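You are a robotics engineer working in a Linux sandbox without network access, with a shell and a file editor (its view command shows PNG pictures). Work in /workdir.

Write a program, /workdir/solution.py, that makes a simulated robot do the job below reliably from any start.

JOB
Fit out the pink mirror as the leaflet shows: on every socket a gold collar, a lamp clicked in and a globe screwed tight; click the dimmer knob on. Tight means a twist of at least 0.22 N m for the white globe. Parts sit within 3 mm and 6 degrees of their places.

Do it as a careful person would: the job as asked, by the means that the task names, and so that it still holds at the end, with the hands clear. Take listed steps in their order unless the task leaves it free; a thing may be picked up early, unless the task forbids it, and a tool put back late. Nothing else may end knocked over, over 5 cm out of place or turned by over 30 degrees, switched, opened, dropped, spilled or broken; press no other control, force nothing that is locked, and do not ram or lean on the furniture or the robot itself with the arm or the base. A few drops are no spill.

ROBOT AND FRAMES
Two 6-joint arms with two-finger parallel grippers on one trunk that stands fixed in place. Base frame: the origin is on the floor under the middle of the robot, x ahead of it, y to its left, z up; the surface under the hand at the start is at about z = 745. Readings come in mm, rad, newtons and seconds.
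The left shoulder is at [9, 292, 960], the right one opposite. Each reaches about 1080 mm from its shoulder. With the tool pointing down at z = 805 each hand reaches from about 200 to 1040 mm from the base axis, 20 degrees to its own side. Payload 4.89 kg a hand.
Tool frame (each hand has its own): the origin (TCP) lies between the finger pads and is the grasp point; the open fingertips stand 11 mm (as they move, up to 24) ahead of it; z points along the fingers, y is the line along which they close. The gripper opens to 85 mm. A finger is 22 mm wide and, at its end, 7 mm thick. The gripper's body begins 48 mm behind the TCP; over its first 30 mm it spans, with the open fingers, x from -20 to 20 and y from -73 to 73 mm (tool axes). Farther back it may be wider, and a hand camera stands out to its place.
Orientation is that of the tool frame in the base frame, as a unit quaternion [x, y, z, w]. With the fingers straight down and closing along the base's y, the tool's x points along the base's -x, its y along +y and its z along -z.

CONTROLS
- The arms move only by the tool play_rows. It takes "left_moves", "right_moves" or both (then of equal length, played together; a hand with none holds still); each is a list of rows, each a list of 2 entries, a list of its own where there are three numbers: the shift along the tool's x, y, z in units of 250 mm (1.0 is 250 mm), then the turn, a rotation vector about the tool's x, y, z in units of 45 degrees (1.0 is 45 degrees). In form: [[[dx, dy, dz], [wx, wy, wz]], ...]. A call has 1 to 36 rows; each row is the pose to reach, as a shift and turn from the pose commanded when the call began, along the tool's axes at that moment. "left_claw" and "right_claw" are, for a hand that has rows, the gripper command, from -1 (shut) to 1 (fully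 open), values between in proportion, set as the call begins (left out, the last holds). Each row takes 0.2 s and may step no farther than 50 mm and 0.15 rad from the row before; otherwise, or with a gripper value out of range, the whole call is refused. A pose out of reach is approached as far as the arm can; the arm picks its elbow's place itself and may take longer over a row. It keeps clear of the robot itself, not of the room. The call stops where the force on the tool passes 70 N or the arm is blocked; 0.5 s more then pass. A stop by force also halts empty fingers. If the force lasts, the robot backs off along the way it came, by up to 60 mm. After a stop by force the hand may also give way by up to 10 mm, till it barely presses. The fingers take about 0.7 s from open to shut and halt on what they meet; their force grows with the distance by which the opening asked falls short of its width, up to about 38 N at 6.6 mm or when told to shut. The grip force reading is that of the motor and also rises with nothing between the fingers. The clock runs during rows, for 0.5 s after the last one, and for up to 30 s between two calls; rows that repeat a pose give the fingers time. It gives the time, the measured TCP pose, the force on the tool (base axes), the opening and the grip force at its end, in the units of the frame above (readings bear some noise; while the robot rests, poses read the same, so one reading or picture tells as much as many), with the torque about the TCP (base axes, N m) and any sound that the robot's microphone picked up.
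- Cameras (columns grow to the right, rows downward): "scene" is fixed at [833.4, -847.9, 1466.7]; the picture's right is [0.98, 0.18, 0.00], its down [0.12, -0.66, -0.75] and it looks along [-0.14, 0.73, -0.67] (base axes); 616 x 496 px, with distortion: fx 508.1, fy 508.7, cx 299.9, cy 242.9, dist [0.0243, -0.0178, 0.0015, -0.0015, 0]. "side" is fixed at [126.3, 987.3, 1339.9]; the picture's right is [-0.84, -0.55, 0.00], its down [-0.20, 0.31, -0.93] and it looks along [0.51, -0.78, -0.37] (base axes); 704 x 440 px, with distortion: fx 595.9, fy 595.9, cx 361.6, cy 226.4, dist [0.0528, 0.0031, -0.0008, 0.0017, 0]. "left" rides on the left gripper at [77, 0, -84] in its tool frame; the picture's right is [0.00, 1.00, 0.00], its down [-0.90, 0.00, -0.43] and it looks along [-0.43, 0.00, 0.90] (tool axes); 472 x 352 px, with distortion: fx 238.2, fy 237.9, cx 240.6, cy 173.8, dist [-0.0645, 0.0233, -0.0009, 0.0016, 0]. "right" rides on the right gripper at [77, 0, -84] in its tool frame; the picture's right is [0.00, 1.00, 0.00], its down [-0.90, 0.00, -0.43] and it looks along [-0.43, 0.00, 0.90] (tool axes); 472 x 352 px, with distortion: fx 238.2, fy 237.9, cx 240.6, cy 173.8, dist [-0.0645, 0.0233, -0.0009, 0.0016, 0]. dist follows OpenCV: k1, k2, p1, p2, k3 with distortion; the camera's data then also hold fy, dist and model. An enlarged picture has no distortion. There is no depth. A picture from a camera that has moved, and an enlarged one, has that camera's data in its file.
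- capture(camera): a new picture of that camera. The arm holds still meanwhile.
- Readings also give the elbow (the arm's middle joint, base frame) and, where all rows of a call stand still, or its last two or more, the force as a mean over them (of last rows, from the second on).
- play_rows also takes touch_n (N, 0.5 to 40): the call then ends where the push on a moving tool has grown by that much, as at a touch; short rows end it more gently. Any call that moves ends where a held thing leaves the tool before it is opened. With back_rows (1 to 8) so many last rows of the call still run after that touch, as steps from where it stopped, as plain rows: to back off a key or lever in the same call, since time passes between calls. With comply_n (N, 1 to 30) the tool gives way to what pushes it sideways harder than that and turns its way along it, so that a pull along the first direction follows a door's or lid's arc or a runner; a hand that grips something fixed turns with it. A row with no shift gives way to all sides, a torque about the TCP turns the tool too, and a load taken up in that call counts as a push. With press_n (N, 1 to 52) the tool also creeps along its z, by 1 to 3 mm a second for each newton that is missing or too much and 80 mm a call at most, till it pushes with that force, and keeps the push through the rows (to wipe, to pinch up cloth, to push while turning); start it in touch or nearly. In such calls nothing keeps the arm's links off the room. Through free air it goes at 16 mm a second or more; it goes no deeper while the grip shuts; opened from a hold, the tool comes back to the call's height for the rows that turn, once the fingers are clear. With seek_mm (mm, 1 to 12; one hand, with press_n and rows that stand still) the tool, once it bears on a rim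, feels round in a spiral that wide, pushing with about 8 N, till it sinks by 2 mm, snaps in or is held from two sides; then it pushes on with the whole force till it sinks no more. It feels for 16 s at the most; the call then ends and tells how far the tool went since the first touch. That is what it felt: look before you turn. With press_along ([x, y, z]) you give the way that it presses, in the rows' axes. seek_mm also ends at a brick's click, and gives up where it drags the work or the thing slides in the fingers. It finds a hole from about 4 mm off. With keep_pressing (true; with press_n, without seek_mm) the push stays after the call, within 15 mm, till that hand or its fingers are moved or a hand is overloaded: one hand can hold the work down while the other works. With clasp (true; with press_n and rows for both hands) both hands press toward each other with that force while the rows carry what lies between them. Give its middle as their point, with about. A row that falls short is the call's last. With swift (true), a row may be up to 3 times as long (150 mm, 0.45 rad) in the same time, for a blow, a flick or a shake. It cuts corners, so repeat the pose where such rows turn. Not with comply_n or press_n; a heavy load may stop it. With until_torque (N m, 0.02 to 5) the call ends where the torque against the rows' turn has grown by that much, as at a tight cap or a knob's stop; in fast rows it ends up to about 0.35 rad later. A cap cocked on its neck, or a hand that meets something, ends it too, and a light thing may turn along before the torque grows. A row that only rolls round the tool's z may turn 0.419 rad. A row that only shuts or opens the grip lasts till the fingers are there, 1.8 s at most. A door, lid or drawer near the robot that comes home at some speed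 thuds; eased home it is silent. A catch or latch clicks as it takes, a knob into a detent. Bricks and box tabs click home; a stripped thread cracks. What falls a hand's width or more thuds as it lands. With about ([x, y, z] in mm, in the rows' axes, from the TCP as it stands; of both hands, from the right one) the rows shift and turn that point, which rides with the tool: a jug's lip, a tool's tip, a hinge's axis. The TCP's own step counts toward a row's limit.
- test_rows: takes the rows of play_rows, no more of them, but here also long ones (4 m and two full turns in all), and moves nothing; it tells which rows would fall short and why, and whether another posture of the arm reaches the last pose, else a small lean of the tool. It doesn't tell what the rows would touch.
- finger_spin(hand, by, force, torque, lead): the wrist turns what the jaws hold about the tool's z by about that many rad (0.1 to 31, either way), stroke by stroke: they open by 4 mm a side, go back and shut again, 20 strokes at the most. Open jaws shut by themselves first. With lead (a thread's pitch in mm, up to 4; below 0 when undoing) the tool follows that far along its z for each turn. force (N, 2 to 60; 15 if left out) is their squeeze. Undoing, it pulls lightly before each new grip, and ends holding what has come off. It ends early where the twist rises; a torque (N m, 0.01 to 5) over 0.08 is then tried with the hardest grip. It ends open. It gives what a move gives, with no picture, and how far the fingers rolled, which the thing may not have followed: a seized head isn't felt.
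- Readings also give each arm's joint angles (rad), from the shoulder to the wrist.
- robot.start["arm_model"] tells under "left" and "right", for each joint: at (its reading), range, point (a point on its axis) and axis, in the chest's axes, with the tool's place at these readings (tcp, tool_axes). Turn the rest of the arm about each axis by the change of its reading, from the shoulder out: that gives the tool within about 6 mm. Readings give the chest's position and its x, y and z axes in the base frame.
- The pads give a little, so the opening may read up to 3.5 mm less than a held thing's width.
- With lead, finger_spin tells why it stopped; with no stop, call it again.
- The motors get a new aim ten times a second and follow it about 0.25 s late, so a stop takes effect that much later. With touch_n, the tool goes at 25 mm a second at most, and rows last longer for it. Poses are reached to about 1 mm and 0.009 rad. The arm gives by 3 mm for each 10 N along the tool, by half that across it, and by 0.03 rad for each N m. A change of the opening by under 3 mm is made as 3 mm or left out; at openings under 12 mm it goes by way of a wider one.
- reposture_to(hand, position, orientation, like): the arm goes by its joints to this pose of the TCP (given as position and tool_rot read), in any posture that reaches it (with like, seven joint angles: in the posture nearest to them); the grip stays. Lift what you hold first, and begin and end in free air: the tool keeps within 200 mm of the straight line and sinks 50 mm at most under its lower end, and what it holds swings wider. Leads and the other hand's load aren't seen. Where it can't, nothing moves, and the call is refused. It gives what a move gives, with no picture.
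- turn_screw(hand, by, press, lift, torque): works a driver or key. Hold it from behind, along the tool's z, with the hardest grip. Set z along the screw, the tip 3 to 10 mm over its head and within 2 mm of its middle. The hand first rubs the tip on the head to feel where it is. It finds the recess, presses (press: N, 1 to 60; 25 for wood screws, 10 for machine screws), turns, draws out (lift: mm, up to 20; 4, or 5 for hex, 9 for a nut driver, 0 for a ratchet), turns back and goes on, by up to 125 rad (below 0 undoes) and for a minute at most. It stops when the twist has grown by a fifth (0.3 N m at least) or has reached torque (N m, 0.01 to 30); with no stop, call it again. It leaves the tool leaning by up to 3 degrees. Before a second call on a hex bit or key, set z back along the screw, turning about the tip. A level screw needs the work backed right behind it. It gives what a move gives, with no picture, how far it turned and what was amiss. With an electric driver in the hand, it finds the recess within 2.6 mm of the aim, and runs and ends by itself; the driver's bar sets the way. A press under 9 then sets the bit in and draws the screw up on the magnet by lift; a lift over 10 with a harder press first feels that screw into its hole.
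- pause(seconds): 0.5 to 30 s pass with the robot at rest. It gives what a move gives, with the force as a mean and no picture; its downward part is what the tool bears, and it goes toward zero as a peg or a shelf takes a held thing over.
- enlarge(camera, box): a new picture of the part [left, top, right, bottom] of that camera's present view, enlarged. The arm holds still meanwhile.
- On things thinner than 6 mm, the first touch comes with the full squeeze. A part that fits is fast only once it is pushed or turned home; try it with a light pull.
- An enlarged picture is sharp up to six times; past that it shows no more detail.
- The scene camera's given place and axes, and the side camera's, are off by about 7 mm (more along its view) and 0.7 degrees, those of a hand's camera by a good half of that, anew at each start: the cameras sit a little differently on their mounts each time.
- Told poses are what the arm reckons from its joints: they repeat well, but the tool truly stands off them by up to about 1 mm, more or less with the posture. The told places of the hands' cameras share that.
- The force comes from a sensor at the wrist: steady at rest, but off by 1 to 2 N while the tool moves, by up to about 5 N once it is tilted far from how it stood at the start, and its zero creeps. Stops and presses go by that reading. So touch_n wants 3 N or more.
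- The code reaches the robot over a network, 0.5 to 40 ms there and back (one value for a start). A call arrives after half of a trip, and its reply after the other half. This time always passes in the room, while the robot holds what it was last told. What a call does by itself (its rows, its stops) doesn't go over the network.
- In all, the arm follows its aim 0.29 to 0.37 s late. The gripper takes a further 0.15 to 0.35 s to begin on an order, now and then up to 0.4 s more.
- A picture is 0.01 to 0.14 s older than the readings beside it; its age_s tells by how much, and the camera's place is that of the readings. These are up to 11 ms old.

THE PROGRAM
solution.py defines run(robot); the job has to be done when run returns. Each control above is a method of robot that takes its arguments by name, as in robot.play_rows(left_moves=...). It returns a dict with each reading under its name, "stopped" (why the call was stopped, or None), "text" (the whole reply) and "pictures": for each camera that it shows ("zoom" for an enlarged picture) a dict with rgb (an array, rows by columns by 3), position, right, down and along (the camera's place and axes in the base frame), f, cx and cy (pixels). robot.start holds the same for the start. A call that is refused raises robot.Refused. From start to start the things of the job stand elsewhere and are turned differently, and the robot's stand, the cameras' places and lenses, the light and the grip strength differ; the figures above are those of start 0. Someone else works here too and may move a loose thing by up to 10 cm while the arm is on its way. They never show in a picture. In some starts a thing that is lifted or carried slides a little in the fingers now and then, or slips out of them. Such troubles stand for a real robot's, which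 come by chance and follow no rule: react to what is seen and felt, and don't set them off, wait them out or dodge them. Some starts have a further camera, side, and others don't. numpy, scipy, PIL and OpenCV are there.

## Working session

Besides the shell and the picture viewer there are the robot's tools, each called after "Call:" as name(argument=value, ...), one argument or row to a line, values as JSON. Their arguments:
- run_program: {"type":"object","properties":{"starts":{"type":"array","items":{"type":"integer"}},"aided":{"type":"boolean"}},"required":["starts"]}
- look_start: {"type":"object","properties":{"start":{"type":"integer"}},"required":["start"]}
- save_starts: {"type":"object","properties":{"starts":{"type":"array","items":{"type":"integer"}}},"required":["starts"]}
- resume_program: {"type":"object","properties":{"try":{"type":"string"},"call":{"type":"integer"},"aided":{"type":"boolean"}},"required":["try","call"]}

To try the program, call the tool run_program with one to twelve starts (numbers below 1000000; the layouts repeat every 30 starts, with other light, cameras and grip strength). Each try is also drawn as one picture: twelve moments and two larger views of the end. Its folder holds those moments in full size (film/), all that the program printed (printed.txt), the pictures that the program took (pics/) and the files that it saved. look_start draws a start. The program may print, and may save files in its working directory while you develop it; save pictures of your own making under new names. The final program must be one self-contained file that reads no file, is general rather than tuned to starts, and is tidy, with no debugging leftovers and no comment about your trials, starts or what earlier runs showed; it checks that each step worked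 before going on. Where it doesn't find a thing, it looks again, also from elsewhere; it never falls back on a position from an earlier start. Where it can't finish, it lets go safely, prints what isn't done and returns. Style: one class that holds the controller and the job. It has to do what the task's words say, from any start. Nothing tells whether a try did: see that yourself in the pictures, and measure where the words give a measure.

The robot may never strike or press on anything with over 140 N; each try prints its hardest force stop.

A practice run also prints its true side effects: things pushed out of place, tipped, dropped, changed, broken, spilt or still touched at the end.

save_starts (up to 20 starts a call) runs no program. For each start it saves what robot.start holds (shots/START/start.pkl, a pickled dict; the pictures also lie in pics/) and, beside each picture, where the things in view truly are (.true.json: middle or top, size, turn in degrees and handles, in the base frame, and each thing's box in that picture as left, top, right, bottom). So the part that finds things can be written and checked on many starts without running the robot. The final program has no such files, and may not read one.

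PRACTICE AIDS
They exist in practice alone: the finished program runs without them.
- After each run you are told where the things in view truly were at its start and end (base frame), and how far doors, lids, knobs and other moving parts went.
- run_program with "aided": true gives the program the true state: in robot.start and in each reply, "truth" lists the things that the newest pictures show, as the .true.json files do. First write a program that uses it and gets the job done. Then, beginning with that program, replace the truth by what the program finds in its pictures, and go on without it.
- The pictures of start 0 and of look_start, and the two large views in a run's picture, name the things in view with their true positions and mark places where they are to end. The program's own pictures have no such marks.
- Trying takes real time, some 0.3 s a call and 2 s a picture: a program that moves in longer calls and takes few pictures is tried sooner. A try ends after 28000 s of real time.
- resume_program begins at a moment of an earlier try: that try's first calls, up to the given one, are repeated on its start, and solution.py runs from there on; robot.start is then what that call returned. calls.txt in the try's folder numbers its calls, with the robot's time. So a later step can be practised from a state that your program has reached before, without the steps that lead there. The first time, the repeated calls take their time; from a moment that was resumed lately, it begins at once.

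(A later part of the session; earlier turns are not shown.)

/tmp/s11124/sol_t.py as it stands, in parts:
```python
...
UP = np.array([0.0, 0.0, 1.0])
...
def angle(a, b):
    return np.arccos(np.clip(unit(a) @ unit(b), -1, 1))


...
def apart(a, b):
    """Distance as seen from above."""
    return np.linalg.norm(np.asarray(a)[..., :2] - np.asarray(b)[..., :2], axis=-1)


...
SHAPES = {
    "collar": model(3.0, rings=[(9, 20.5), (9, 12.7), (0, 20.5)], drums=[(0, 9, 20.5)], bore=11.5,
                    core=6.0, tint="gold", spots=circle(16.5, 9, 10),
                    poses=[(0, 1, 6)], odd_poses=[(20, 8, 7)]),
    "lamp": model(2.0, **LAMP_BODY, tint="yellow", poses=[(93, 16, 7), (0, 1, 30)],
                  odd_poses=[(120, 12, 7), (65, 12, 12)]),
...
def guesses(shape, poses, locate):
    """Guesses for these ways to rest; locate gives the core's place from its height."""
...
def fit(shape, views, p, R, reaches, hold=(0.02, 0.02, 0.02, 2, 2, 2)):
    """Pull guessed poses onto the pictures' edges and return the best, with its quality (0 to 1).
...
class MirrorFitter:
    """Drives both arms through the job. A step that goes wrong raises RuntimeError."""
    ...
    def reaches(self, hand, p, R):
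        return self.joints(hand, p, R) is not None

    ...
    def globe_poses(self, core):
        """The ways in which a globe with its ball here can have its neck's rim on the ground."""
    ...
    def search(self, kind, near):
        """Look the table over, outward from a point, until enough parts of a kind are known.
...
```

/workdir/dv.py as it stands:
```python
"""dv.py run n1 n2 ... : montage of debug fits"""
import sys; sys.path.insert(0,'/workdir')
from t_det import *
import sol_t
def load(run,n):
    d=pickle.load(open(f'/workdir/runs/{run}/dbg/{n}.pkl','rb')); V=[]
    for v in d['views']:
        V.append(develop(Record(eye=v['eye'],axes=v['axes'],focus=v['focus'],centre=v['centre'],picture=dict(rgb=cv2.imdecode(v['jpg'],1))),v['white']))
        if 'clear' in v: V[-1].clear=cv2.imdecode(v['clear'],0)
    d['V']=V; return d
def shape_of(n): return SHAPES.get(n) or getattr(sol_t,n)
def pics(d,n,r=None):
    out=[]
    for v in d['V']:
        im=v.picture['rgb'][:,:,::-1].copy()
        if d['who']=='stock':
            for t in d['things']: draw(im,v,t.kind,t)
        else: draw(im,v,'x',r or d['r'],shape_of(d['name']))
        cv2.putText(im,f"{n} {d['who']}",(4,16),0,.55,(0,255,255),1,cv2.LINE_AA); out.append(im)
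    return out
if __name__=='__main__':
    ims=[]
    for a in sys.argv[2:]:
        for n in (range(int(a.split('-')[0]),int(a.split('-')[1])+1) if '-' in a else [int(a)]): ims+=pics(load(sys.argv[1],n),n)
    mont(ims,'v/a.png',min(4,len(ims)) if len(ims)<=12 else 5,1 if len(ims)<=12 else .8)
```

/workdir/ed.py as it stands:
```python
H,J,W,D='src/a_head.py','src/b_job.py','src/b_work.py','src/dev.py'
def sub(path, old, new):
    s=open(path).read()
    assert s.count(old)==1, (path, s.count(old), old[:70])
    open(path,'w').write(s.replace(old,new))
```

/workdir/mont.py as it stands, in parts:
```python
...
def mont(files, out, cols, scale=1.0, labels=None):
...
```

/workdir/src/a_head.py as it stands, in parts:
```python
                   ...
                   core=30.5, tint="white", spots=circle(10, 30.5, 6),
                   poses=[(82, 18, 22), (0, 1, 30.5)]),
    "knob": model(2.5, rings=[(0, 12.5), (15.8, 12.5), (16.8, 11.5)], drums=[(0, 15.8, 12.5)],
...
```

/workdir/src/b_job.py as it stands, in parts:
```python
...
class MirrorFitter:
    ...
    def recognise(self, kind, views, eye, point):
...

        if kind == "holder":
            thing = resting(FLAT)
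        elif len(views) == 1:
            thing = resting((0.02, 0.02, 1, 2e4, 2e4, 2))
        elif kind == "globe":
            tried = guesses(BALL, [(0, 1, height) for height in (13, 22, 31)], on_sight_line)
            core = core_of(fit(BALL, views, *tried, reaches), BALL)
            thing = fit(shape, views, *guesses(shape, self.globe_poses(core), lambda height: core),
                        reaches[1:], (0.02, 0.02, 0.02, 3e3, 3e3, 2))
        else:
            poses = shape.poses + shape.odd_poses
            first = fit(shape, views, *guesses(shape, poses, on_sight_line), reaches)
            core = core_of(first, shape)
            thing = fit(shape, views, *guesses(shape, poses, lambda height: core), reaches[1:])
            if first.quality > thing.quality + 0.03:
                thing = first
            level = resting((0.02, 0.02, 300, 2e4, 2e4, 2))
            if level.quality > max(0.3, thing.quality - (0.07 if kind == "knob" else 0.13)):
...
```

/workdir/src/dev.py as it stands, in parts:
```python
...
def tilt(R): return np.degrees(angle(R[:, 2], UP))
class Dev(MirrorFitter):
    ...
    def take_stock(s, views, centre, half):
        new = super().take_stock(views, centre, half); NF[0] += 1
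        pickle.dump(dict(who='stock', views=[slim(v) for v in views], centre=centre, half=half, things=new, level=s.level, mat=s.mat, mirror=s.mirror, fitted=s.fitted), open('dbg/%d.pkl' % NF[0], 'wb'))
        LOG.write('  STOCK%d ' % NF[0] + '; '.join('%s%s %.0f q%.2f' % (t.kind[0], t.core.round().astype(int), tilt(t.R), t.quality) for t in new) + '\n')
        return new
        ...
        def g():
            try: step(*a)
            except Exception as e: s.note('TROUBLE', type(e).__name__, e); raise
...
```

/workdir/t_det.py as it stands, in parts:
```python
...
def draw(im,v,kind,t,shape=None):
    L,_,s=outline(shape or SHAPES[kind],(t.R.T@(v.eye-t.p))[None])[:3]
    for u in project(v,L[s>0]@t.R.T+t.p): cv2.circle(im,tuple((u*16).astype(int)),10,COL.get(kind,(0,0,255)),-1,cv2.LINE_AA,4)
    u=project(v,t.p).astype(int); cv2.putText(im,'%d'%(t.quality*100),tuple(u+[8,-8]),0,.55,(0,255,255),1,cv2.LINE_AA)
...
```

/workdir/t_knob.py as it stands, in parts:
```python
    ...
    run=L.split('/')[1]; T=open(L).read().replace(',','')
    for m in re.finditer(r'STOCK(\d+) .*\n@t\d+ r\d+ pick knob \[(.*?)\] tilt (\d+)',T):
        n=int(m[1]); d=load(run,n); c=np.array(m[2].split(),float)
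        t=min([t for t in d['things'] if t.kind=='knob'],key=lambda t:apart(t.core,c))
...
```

View /workdir/v/a.png

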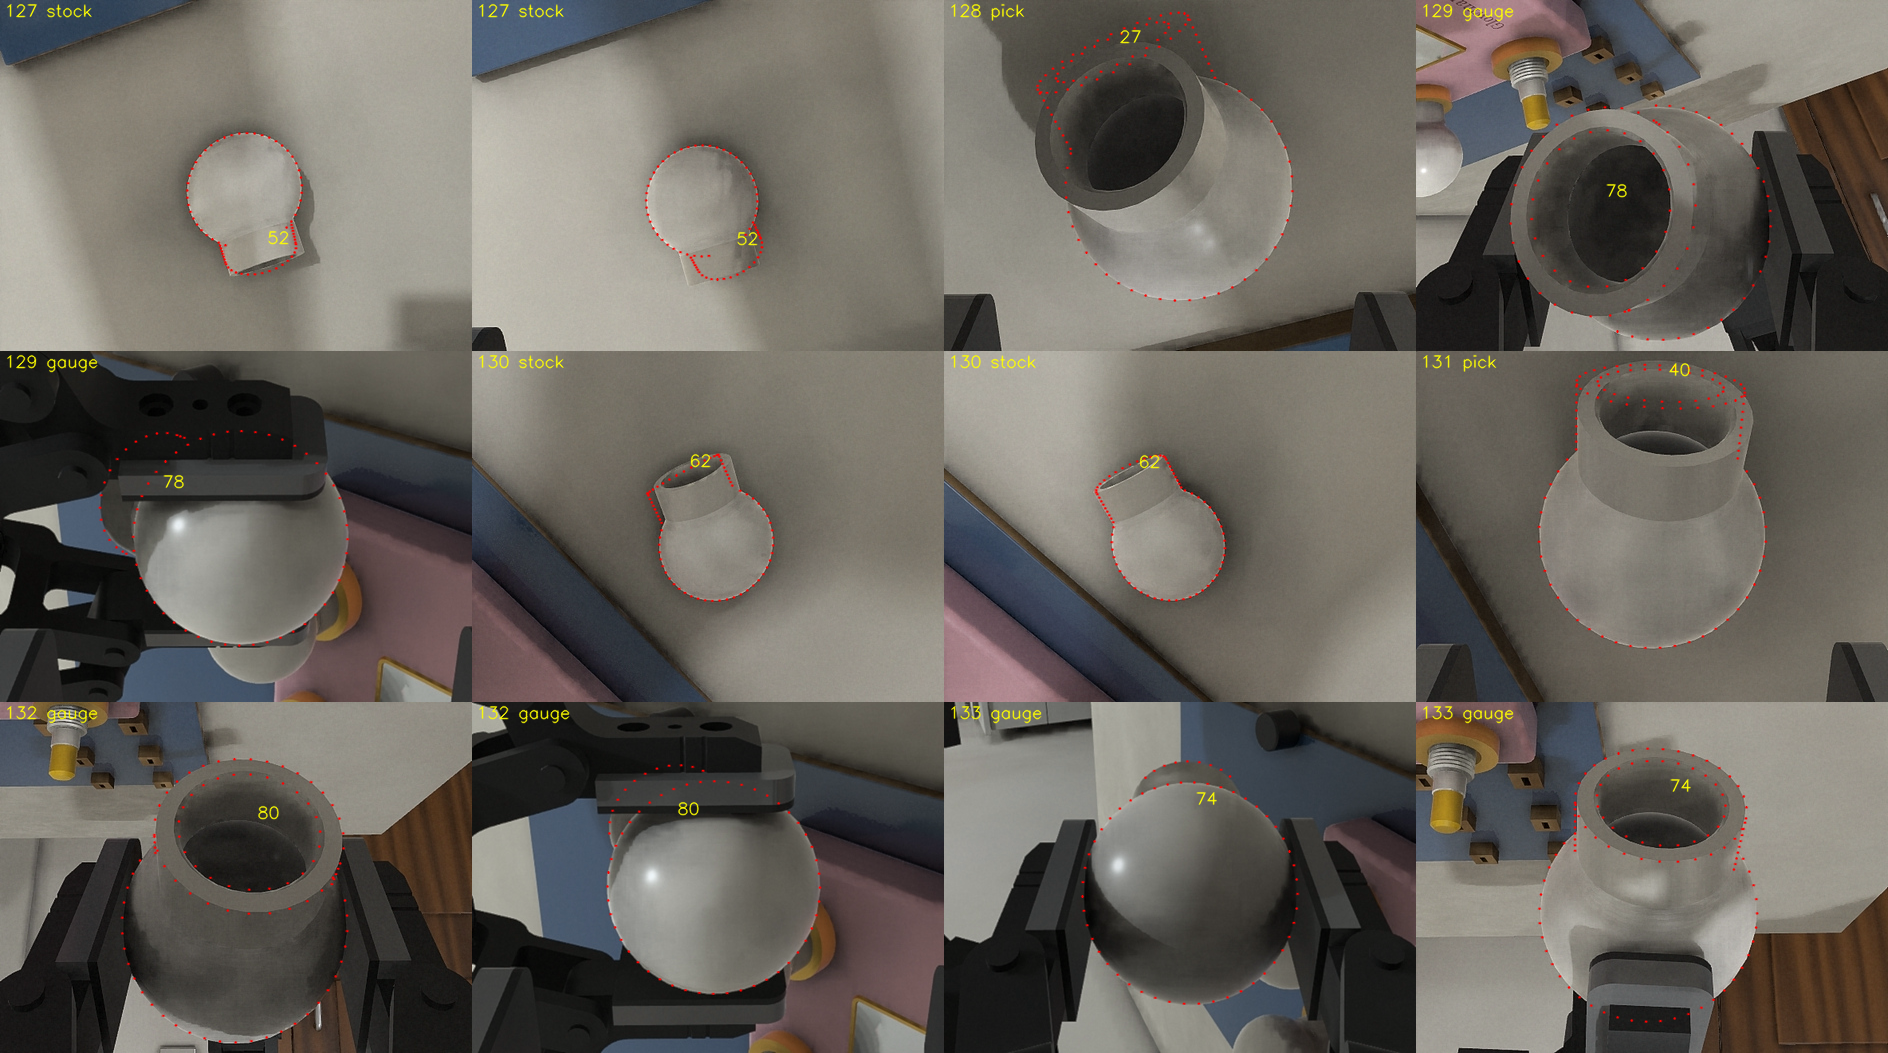

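```bash
cd /workdir && cat > t_raised.py <<'E'
import sys,glob,re
from dv import *
sh=SHAPES['globe']; ims=[]; rows=[]
for L in sorted(glob.glob('runs/03[6-8]*/log.txt')+glob.glob('runs/04*/log.txt')):
    run=L.split('/')[1]; T=open(L).read().replace(',','')
    for m in re.finditer(r'STOCK(\d+) .*\n@t\d+ r\d+ pick globe \[(.*?)\] tilt (\d+)',T):
        n=int(m[1]); d=load(run,n); c=np.array(m[2].split(),float)
        t=min([t for t in d['things'] if t.kind=='globe'],key=lambda t:apart(t.core,c))
        r=fit(sh,d['V'],*guesses(sh,[(100,36,0),(115,36,0),(130,30,0),(145,22,0),(160,14,0),(175,4,0)],lambda h:t.core),(3,2,1.5,.8),(0.02,0.02,0.02,100,100,2))
        rest=T[m.end():]; g=re.search(r'gauge globe (q\S+) .* tilt(\S+)',rest); pk=re.search(r'pick globe q(\S+)',rest)
        rows.append(r.quality-t.quality)
        if r.quality>t.quality-0.03 or (g and float(g[2])>25):
            print(run,n,'rest q%.2f t%s | raised q%.2f t%.0f | pick'%(t.quality,m[3],r.quality,np.degrees(angle(r.R[:,2],UP))),pk and pk[1],g and g.groups())
            im=d['V'][0].picture['rgb'][:,:,::-1].copy(); draw(im,d['V'][0],'x',r,sh); cv2.putText(im,f'{run} {n}',(4,16),0,.55,(0,255,255),1,cv2.LINE_AA); ims.append(im)
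print(len(rows),np.percentile(rows,[0,10,50,90,95,100]).round(2).tolist()); mont(ims[:20],'v/a.png',5,.8)
E
time python3 t_raised.py
```

```text
036_start34 87 rest q0.72 t0 | raised q0.38 t100 | pick 0.82 ('q0.75', '88.9')
036_start34 93 rest q0.74 t77 | raised q0.42 t103 | pick 0.39 ('q0.69', '88.9')
036_start34 100 rest q0.79 t79 | raised q0.43 t114 | pick 0.69 ('q0.74', '92.9')
036_start34 107 rest q0.63 t79 | raised q0.42 t101 | pick 0.54 ('q0.73', '92.0')
036_start34 114 rest q0.74 t77 | raised q0.45 t101 | pick 0.51 ('q0.74', '91.3')
036_start34 121 rest q0.58 t78 | raised q0.57 t117 | pick 0.35 ('q0.81', '121.7')
036_start34 124 rest q0.54 t79 | raised q0.58 t97 | pick 0.45 ('q0.77', '100.3')
036_start41 101 rest q0.80 t78 | raised q0.72 t82 | pick 0.66 ('q0.69', '92.7')
036_start41 108 rest q0.77 t78 | raised q0.51 t94 | pick 0.59 ('q0.72', '92.4')
036_start41 115 rest q0.75 t79 | raised q0.70 t81 | pick 0.60 ('q0.68', '92.4')
036_start41 122 rest q0.82 t78 | raised q0.45 t115 | pick 0.57 ('q0.70', '91.9')
036_start41 129 rest q0.82 t77 | raised q0.55 t98 | pick 0.57 ('q0.72', '93.8')
036_start41 136 rest q0.84 t76 | raised q0.84 t82 | pick 0.43 ('q0.76', '92.0')
037_start31 95 rest q0.94 t0 | raised q0.51 t100 | pick 0.93 ('q0.78', '89.3')
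037_start31 101 rest q0.75 t78 | raised q0.75 t87 | pick 0.54 ('q0.72', '93.4')
037_start31 108 rest q0.83 t79 | raised q0.46 t94 | pick 0.57 ('q0.71', '87.5')
037_start31 115 rest q0.68 t78 | raised q0.80 t86 | pick 0.46 ('q0.62', '92.8')
037_start31 122 rest q0.82 t78 | raised q0.79 t82 | pick 0.49 ('q0.72', '90.8')
037_start31 129 rest q0.77 t79 | raised q0.77 t86 | pick 0.54 ('q0.74', '90.8')
037_start35 95 rest q0.88 t0 | raised q0.47 t100 | pick 0.77 ('q0.72', '90.0')
037_start35 101 rest q0.94 t0 | raised q0.51 t100 | pick 0.85 ('q0.75', '90.1')
037_start35 107 rest q0.75 t78 | raised q0.44 t100 | pick 0.51 ('q0.67', '92.5')
037_start35 114 rest q0.80 t79 | raised q0.45 t95 | pick 0.59 ('q0.70', '91.6')
037_start35 121 rest q0.73 t79 | raised q0.72 t86 | pick 0.39 ('q0.68', '89.0')
037_start35 128 rest q0.82 t78 | raised q0.40 t116 | pick 0.58 ('q0.73', '92.2')
037_start38 93 rest q0.87 t0 | raised q0.47 t100 | pick 0.95 ('q0.81', '88.2')
037_start38 99 rest q0.88 t0 | raised q0.47 t100 | pick 0.93 ('q0.82', '88.1')
037_start38 105 rest q0.82 t79 | raised q0.46 t116 | pick 0.55 ('q0.77', '91.1')
037_start38 112 rest q0.77 t79 | raised q0.43 t102 | pick 0.63 ('q0.77', '92.2')
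037_start38 119 rest q0.75 t79 | raised q0.50 t101 | pick 0.58 ('q0.75', '88.9')
037_start38 126 rest q0.76 t79 | raised q0.71 t87 | pick 0.55 ('q0.76', '92.4')
037_start39 87 rest q0.52 t77 | raised q0.42 t96 | pick 0.55 ('q0.70', '70.1')
037_start39 91 rest q0.74 t78 | raised q0.57 t97 | pick 0.57 ('q0.72', '92.1')
037_start39 98 rest q0.96 t0 | raised q0.54 t100 | pick 0.87 ('q0.78', '88.4')
037_start39 104 rest q0.72 t76 | raised q0.79 t82 | pick 0.42 ('q0.71', '93.5')
037_start39 106 rest q0.74 t77 | raised q0.46 t95 | pick 0.56 ('q0.71', '93.5')
037_start39 113 rest q0.77 t77 | raised q0.45 t114 | pick 0.55 ('q0.71', '93.0')
037_start39 120 rest q0.70 t77 | raised q0.66 t94 | pick 0.46 ('q0.70', '90.3')
037_start39 127 rest q0.72 t77 | raised q0.46 t96 | pick 0.51 ('q0.71', '91.2')
037_start40 94 rest q0.91 t0 | raised q0.49 t100 | pick 0.94 ('q0.79', '88.4')
037_start40 100 rest q0.74 t79 | raised q0.72 t88 | pick 0.52 ('q0.78', '90.6')
037_start40 107 rest q0.84 t79 | raised q0.48 t100 | pick 0.45 ('q0.74', '91.5')
037_start40 114 rest q0.83 t79 | raised q0.46 t102 | pick 0.49 ('q0.75', '90.6')
037_start40 121 rest q0.81 t78 | raised q0.54 t94 | pick 0.56 ('q0.74', '92.4')
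037_start40 128 rest q0.69 t79 | raised q0.48 t94 | pick 0.50 ('q0.76', '91.6')
037_start42 96 rest q0.91 t0 | raised q0.50 t100 | pick 0.89 ('q0.66', '90.9')
037_start42 102 rest q0.71 t80 | raised q0.35 t112 | pick 0.62 ('q0.79', '90.1')
037_start42 109 rest q0.47 t78 | raised q0.40 t95 | pick 0.52 ('q0.64', '86.5')
037_start42 116 rest q0.78 t79 | raised q0.54 t95 | pick 0.54 ('q0.78', '90.6')
037_start42 123 rest q0.83 t78 | raised q0.79 t82 | pick 0.51 ('q0.70', '91.2')
037_start42 130 rest q0.72 t76 | raised q0.43 t102 | pick 0.44 ('q0.70', '94.1')
038_start30 113 rest q0.66 t79 | raised q0.67 t87 | pick 0.49 ('q0.64', '25.1')
038_start30 120 rest q0.77 t95 | raised q0.76 t95 | pick 0.51 ('q0.71', '25.8')
038_start30 127 rest q0.58 t95 | raised q0.58 t95 | pick 0.53 ('q0.65', '12.8')
038_start44 91 rest q0.89 t0 | raised q0.52 t98 | pick 0.07 ('q0.74', '25.2')
038_start44 93 rest q0.72 t79 | raised q0.75 t89 | pick 0.58 ('q0.74', '25.2')
038_start44 107 rest q0.78 t79 | raised q0.42 t114 | pick 0.51 ('q0.72', '25.6')
038_start44 114 rest q0.68 t78 | raised q0.62 t83 | pick 0.54 ('q0.62', '26.4')
038_start44 121 rest q0.84 t78 | raised q0.46 t101 | pick 0.52 ('q0.74', '25.3')
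038_start44 128 rest q0.72 t78 | raised q0.48 t102 | pick 0.54 ('q0.73', '26.4')
038_start47 100 rest q0.78 t78 | raised q0.42 t102 | pick 0.49 ('q0.77', '27.2')
038_start47 107 rest q0.57 t80 | raised q0.40 t118 | pick 0.47 ('q0.66', '28.2')
038_start47 114 rest q0.69 t78 | raised q0.41 t100 | pick 0.53 ('q0.67', '26.7')
038_start47 121 rest q0.66 t75 | raised q0.65 t84 | pick 0.35 ('q0.61', '29.7')
038_start48 127 rest q0.73 t78 | raised q0.54 t91 | pick 0.49 ('q0.69', '26.2')
038_start49 111 rest q0.63 t78 | raised q0.37 t100 | pick 0.55 ('q0.62', '27.2')
038_start49 118 rest q0.80 t78 | raised q0.57 t95 | pick 0.55 ('q0.62', '27.4')
038_start49 125 rest q0.70 t76 | raised q0.53 t90 | pick 0.56 ('q0.74', '27.6')
038_start49 132 rest q0.65 t78 | raised q0.72 t86 | pick 0.41 ('q0.80', '25.7')
038_start50 102 rest q0.75 t78 | raised q0.70 t82 | pick 0.56 ('q0.69', '26.1')
038_start50 109 rest q0.69 t77 | raised q0.46 t103 | pick 0.54 ('q0.65', '27.0')
038_start51 102 rest q0.60 t77 | raised q0.50 t92 | pick 0.48 ('q0.76', '27.3')
038_start51 109 rest q0.52 t79 | raised q0.35 t99 | pick 0.59 ('q0.76', '25.5')
038_start51 130 rest q0.66 t80 | raised q0.55 t94 | pick 0.66 ('q0.80', '25.2')
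038_start51 132 rest q0.62 t76 | raised q0.61 t89 | pick 0.46 ('q0.80', '25.2')
038_start52 109 rest q0.77 t79 | raised q0.42 t113 | pick 0.53 ('q0.73', '25.5')
038_start52 123 rest q0.81 t78 | raised q0.53 t98 | pick 0.36 ('q0.73', '25.5')
038_start53 116 rest q0.81 t78 | raised q0.41 t100 | pick 0.57 ('q0.72', '25.7')
038_start53 123 rest q0.56 t77 | raised q0.79 t96 | pick 0.38 ('q0.75', '107.8')
038_start54 113 rest q0.68 t78 | raised q0.45 t94 | pick 0.49 ('q0.72', '25.8')
038_start54 120 rest q0.78 t78 | raised q0.57 t85 | pick 0.55 ('q0.70', '25.4')
038_start57 90 rest q0.67 t79 | raised q0.67 t85 | pick 0.68 ('q0.81', '25.6')
038_start57 92 rest q0.77 t77 | raised q0.47 t99 | pick 0.50 ('q0.81', '25.6')
038_start57 106 rest q0.73 t78 | raised q0.57 t87 | pick 0.53 ('q0.66', '25.6')
038_start57 120 rest q0.70 t78 | raised q0.71 t88 | pick 0.38 ('q0.68', '21.7')
038_start57 127 rest q0.59 t76 | raised q0.42 t96 | pick 0.46 ('q0.65', '27.2')
038_start59 102 rest q0.54 t78 | raised q0.36 t97 | pick 0.47 ('q0.67', '25.5')
038_start59 109 rest q0.57 t78 | raised q0.37 t97 | pick 0.53 ('q0.67', '25.9')
038_start59 116 rest q0.57 t76 | raised q0.43 t91 | pick 0.43 ('q0.71', '27.8')
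038_start59 123 rest q0.59 t78 | raised q0.40 t98 | pick 0.56 ('q0.68', '26.3')
040_start150 99 rest q0.51 t78 | raised q0.40 t93 | pick 0.47 ('q0.73', '27.2')
040_start150 113 rest q0.85 t96 | raised q0.86 t95 | pick 0.60 ('q0.78', '23.8')
040_start150 127 rest q0.71 t95 | raised q0.72 t95 | pick 0.60 ('q0.74', '23.4')
040_start151 101 rest q0.65 t76 | raised q0.70 t88 | pick 0.30 ('q0.72', '28.1')
040_start151 108 rest q0.76 t77 | raised q0.41 t103 | pick 0.45 ('q0.58', '25.9')
040_start151 115 rest q0.56 t76 | raised q0.75 t87 | pick 0.32 ('q0.61', '26.3')
040_start152 107 rest q0.65 t78 | raised q0.52 t99 | pick 0.57 ('q0.75', '28.3')
040_start152 121 rest q0.81 t79 | raised q0.45 t113 | pick 0.59 ('q0.60', '26.2')
040_start152 137 rest q0.76 t78 | raised q0.73 t87 | pick 0.50 ('q0.66', '26.3')
040_start153 110 rest q0.58 t78 | raised q0.53 t89 | pick 0.58 ('q0.63', '26.5')
040_start153 117 rest q0.67 t78 | raised q0.52 t86 | pick 0.55 ('q0.61', '25.9')
040_start153 124 rest q0.78 t78 | raised q0.47 t95 | pick 0.65 ('q0.68', '25.5')
040_start154 99 rest q0.69 t77 | raised q0.43 t99 | pick 0.52 ('q0.79', '25.5')
040_start154 106 rest q0.70 t77 | raised q0.71 t84 | pick 0.39 ('q0.74', '25.8')
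040_start154 127 rest q0.52 t79 | raised q0.70 t116 | pick 0.27 ('q0.79', '119.7')
040_start154 130 rest q0.63 t78 | raised q0.62 t97 | pick 0.41 ('q0.80', '42.1')
040_start155 101 rest q0.80 t78 | raised q0.45 t96 | pick 0.57 ('q0.70', '26.1')
040_start155 108 rest q0.82 t78 | raised q0.45 t102 | pick 0.55 ('q0.68', '26.8')
040_start155 115 rest q0.76 t78 | raised q0.63 t89 | pick 0.42 ('q0.71', '25.6')
040_start155 122 rest q0.84 t77 | raised q0.79 t82 | pick 0.54 ('q0.67', '27.2')
040_start157 91 rest q0.68 t79 | raised q0.43 t92 | pick 0.63 ('q0.78', '25.2')
040_start157 98 rest q0.71 t78 | raised q0.50 t89 | pick 0.40 ('q0.75', '25.1')
040_start157 105 rest q0.69 t79 | raised q0.63 t87 | pick 0.52 ('q0.77', '25.4')
040_start157 119 rest q0.73 t78 | raised q0.42 t102 | pick 0.35 ('q0.75', '25.1')
040_start158 138 rest q0.74 t78 | raised q0.71 t87 | pick 0.43 ('q0.54', '23.8')
040_start159 98 rest q0.74 t78 | raised q0.45 t114 | pick 0.45 ('q0.78', '27.1')
040_start159 111 rest q0.75 t79 | raised q0.35 t116 | pick 0.64 ('q0.76', '25.9')
040_start159 118 rest q0.78 t78 | raised q0.48 t98 | pick 0.61 ('q0.71', '25.7')
040_start159 125 rest q0.70 t78 | raised q0.44 t96 | pick 0.63 ('q0.71', '25.9')
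040_start160 130 rest q0.78 t78 | raised q0.52 t104 | pick 0.49 ('q0.68', '26.4')
040_start164 102 rest q0.74 t77 | raised q0.44 t113 | pick 0.55 ('q0.74', '26.7')
040_start164 109 rest q0.76 t77 | raised q0.72 t83 | pick 0.71 ('q0.74', '27.0')
040_start164 116 rest q0.83 t79 | raised q0.43 t101 | pick 0.62 ('q0.70', '25.4')
040_start164 123 rest q0.82 t78 | raised q0.52 t101 | pick 0.69 ('q0.73', '26.8')
203 [-0.45, -0.41, -0.25, -0.01, 0.01, 0.23]
real	0m24.928s
user	0m24.440s
sys	0m1.434s
```

View /workdir/v/a.png

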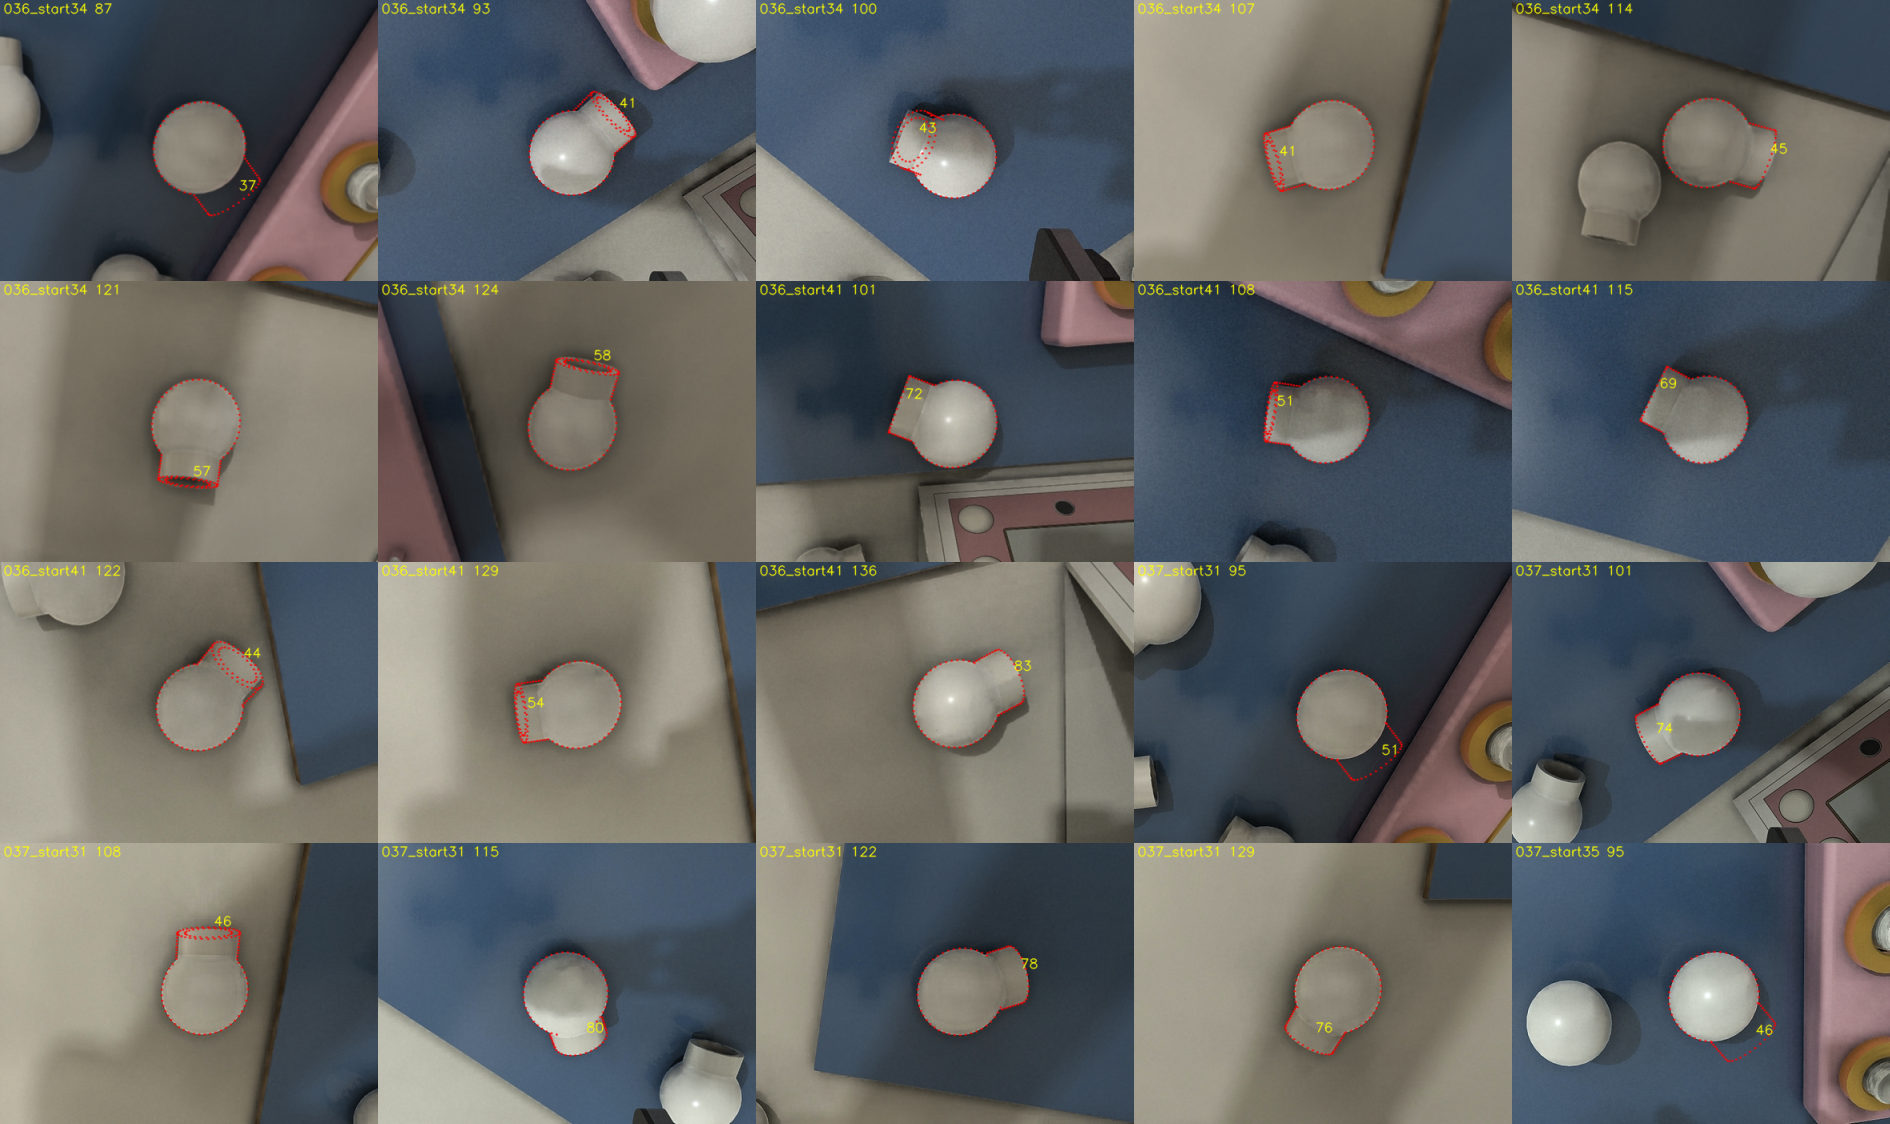

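```bash
cd /workdir && python3 - <<'E'
from ed import *
sub(H, '''                   poses=[(82, 18, 22), (0, 1, 30.5)]),''', '''                   poses=[(82, 18, 22), (0, 1, 30.5)],
                   odd_poses=[(100, 36, 22), (115, 36, 22), (135, 28, 22), (160, 14, 22)]),''')
sub(J, '''            thing = fit(shape, views, *guesses(shape, self.globe_poses(core), lambda height: core),
                        reaches[1:], (0.02, 0.02, 0.02, 3e3, 3e3, 2))
''', '''            thing, raised = (fit(shape, views, *guesses(shape, poses, lambda height: core),
                                 reaches[1:], (0.02, 0.02, 0.02, stiff, stiff, 2))
                             for poses, stiff in ((self.globe_poses(core), 3e3),
                                                  (shape.odd_poses, 100)))
            if raised.quality > thing.quality + 0.05:
                thing = raised
''')
E
grep -n "genexpr" src/dev.py; cat > t_stock.py <<'E'
import sys,glob,re
from dv import *
for run,n in [('040_start154',127),('040_start154',130),('036_start34',121),('036_start34',124),('038_start53',123),('040_start151',115),('040_start151',108),('037_start31',95)]:
    d=load(run,n); j=MirrorFitter.__new__(MirrorFitter); j.level,j.mat,j.mirror,j.fitted,j.things=d['level'],d['mat'],d['mirror'],d['fitted'],[]
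    t0=time.time(); new=j.take_stock(d['V'],d['centre'],d['half'])
    print(run,n,'%.1f'%(time.time()-t0),['%s%s t%.0f q%.2f'%(t.kind[0],t.core,np.degrees(angle(t.R[:,2],UP)),t.quality) for t in d['things']],'->',['%s%s t%.0f q%.2f'%(t.kind[0],t.core,np.degrees(angle(t.R[:,2],UP)),t.quality) for t in new])
E
python3 t_stock.py; cat ./chk.sh; cat src/d_full.py
```

```text
39:    if who == '<genexpr>': LAST[id(r)] = (r, dump)
040_start154 127 0.3 ['g[ 907.2 -243.5  765.2] t79 q0.52'] -> ['g[ 907.2 -243.5  765.3] t116 q0.69']
040_start154 130 1.0 ['g[464.8  11.3 765.8] t78 q0.63'] -> ['g[464.8  11.3 765.8] t78 q0.63']
036_start34 121 0.8 ['g[ 906.6 -244.6  765.9] t78 q0.58'] -> ['g[ 906.6 -244.7  765.8] t78 q0.57']
036_start34 124 1.0 ['g[462.8  19.3 765.9] t79 q0.54'] -> ['g[462.8  19.2 765.8] t97 q0.58']
038_start53 123 0.6 ['g[ 927.2 -246.7  766.2] t77 q0.56'] -> ['g[ 927.3 -246.8  766.4] t96 q0.79']
040_start151 115 0.3 ['g[ 607.5 -296.8  777.8] t76 q0.56'] -> ['g[ 607.4 -297.4  775.5] t87 q0.74']
040_start151 108 0.5 ['g[ 640.3 -417.8  767.1] t77 q0.76'] -> ['g[ 640.3 -417.8  767. ] t77 q0.75']
037_start31 95 0.5 ['g[ 625.  -190.8  784.2] t0 q0.94'] -> ['g[ 625.  -190.8  784.2] t0 q0.94']
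#!/bin/bash
# chk.sh PREFIX : one line per run: snaps, other sounds, stops outside touches, least final torque, troubles
for d in runs/$1_*; do L=$d/log.txt
echo "$(basename $d) snaps $(grep -c 'heard: snap' $L) other[$(grep -oE 'heard: [^s][a-z, ]*' $L | cut -c8- | tr '\n' ' ')] minT $(grep -B1 'set_grip<let_go' $L | grep 'roll<tighten' | sed -E 's/.* T([-0-9.]*) .*/\1/' | sort -n | awk '{n++; if(n==1)m=$1} END{print m" of "n}') seeks $(grep -c seek_mm $L) reinstalls $(grep -c 'install<install' $L) nudges $(grep -c ' nudged True' $L) slid $(grep -c SLID $L) maxcost $(grep -oE 'cost [-0-9.]*' $L | cut -c6- | sort -n | tail -1)"
grep TROUBLE $L | sed -E 's/ r[0-9]+ TROUBLE RuntimeError//' | cut -c1-110 | sed 's/^/     /'
done
def run(robot):
    j = make(robot); j.work(); print('sim', j.now['t'], 'real', round(time.time() - j.T0), 'mishaps', j.mishaps)
```

```bash
cd /workdir; grep -H "TROUBLE" runs/0[2-4]*/log.txt | sed -E 's#runs/##; s#/log.txt:# #; s/ r[0-9]+ TROUBLE RuntimeError//' | cut -c1-125 | grep -v "not where it was\|no longer there" | tail -50
```

```text
020_start46 @t308 the left hand did not get the lamp
020_start46 @t582 the left hand was stopped: stopped in row 1 (left hand): the held thing left the tool; the commanded pose i
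020_start46 @t1041 the place on the mirror was not found
022_start37 @t708 the right hand was stopped: stopped in row 3 (left hand): the force on the tool passed its limit at 80 N (t
022_start37 @t970 the globe lies badly in the right hand
022_start37 @t1333 the right hand was stopped: stopped in row 2 (right hand): the held thing left the tool; the commanded pos
023_start66 @t444 the left hand did not get the lamp
030_start62 @t649 the left hand did not get the lamp
030_start62 @t924 the left hand fell short of its goal
030_start62 @t1358 the left hand fell short of its goal
032_start103 @t105 the right hand did not get the collar
036_start34 @t1106 the globe lies badly in the right hand
036_start41 @t217 the left hand was stopped: stopped in row 5 (left hand): the held thing left the tool; the commanded pose i
036_start41 @t237 the left hand was stopped: stopped in row 6 (left hand): the held thing left the tool; the commanded pose i
037_start39 @t632 the globe lies badly in the left hand
037_start42 @t164 the left hand was stopped: stopped in row 1 (left hand): the held thing left the tool; the commanded pose i
038_start44 @t510 the fingers met something beside the lamp
038_start53 @t1244 the knob has tipped in the fingers
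038_start54 @t151 the left hand did not get the collar
038_start59 @t530 the right hand did not get the lamp
040_start151 @t28 too few sockets were seen
040_start151 @t51 too few sockets were seen
040_start154 @t1133 the globe lies badly in the right hand
040_start158 @t110 the collar is no longer properly held
040_start158 @t225 the left hand was stopped: stopped in row 8 (left hand): the held thing left the tool; the commanded pose 
040_start164 @t1256 the knob did not go home
040_start164 @t1316 the knob has tipped in the fingers
```

```bash
cd /workdir
python3 t_mock.py 3 5 2>&1 | tail -8 | cut -c1-200; python3 build.py dev d_full; awk 'length>100' src/a_head.py src/b_job.py src/b_work.py
```

```text
3 t965 gap 121 {'l-shift': 2, 'nudge': 1} {} {}
4 t1002 gap 117 {'l-shift': 2} {'leaflet pick<pick': 4, 'leaflet feel<pick': 10, 'leaflet set_grip<close_on': 1} {}
```

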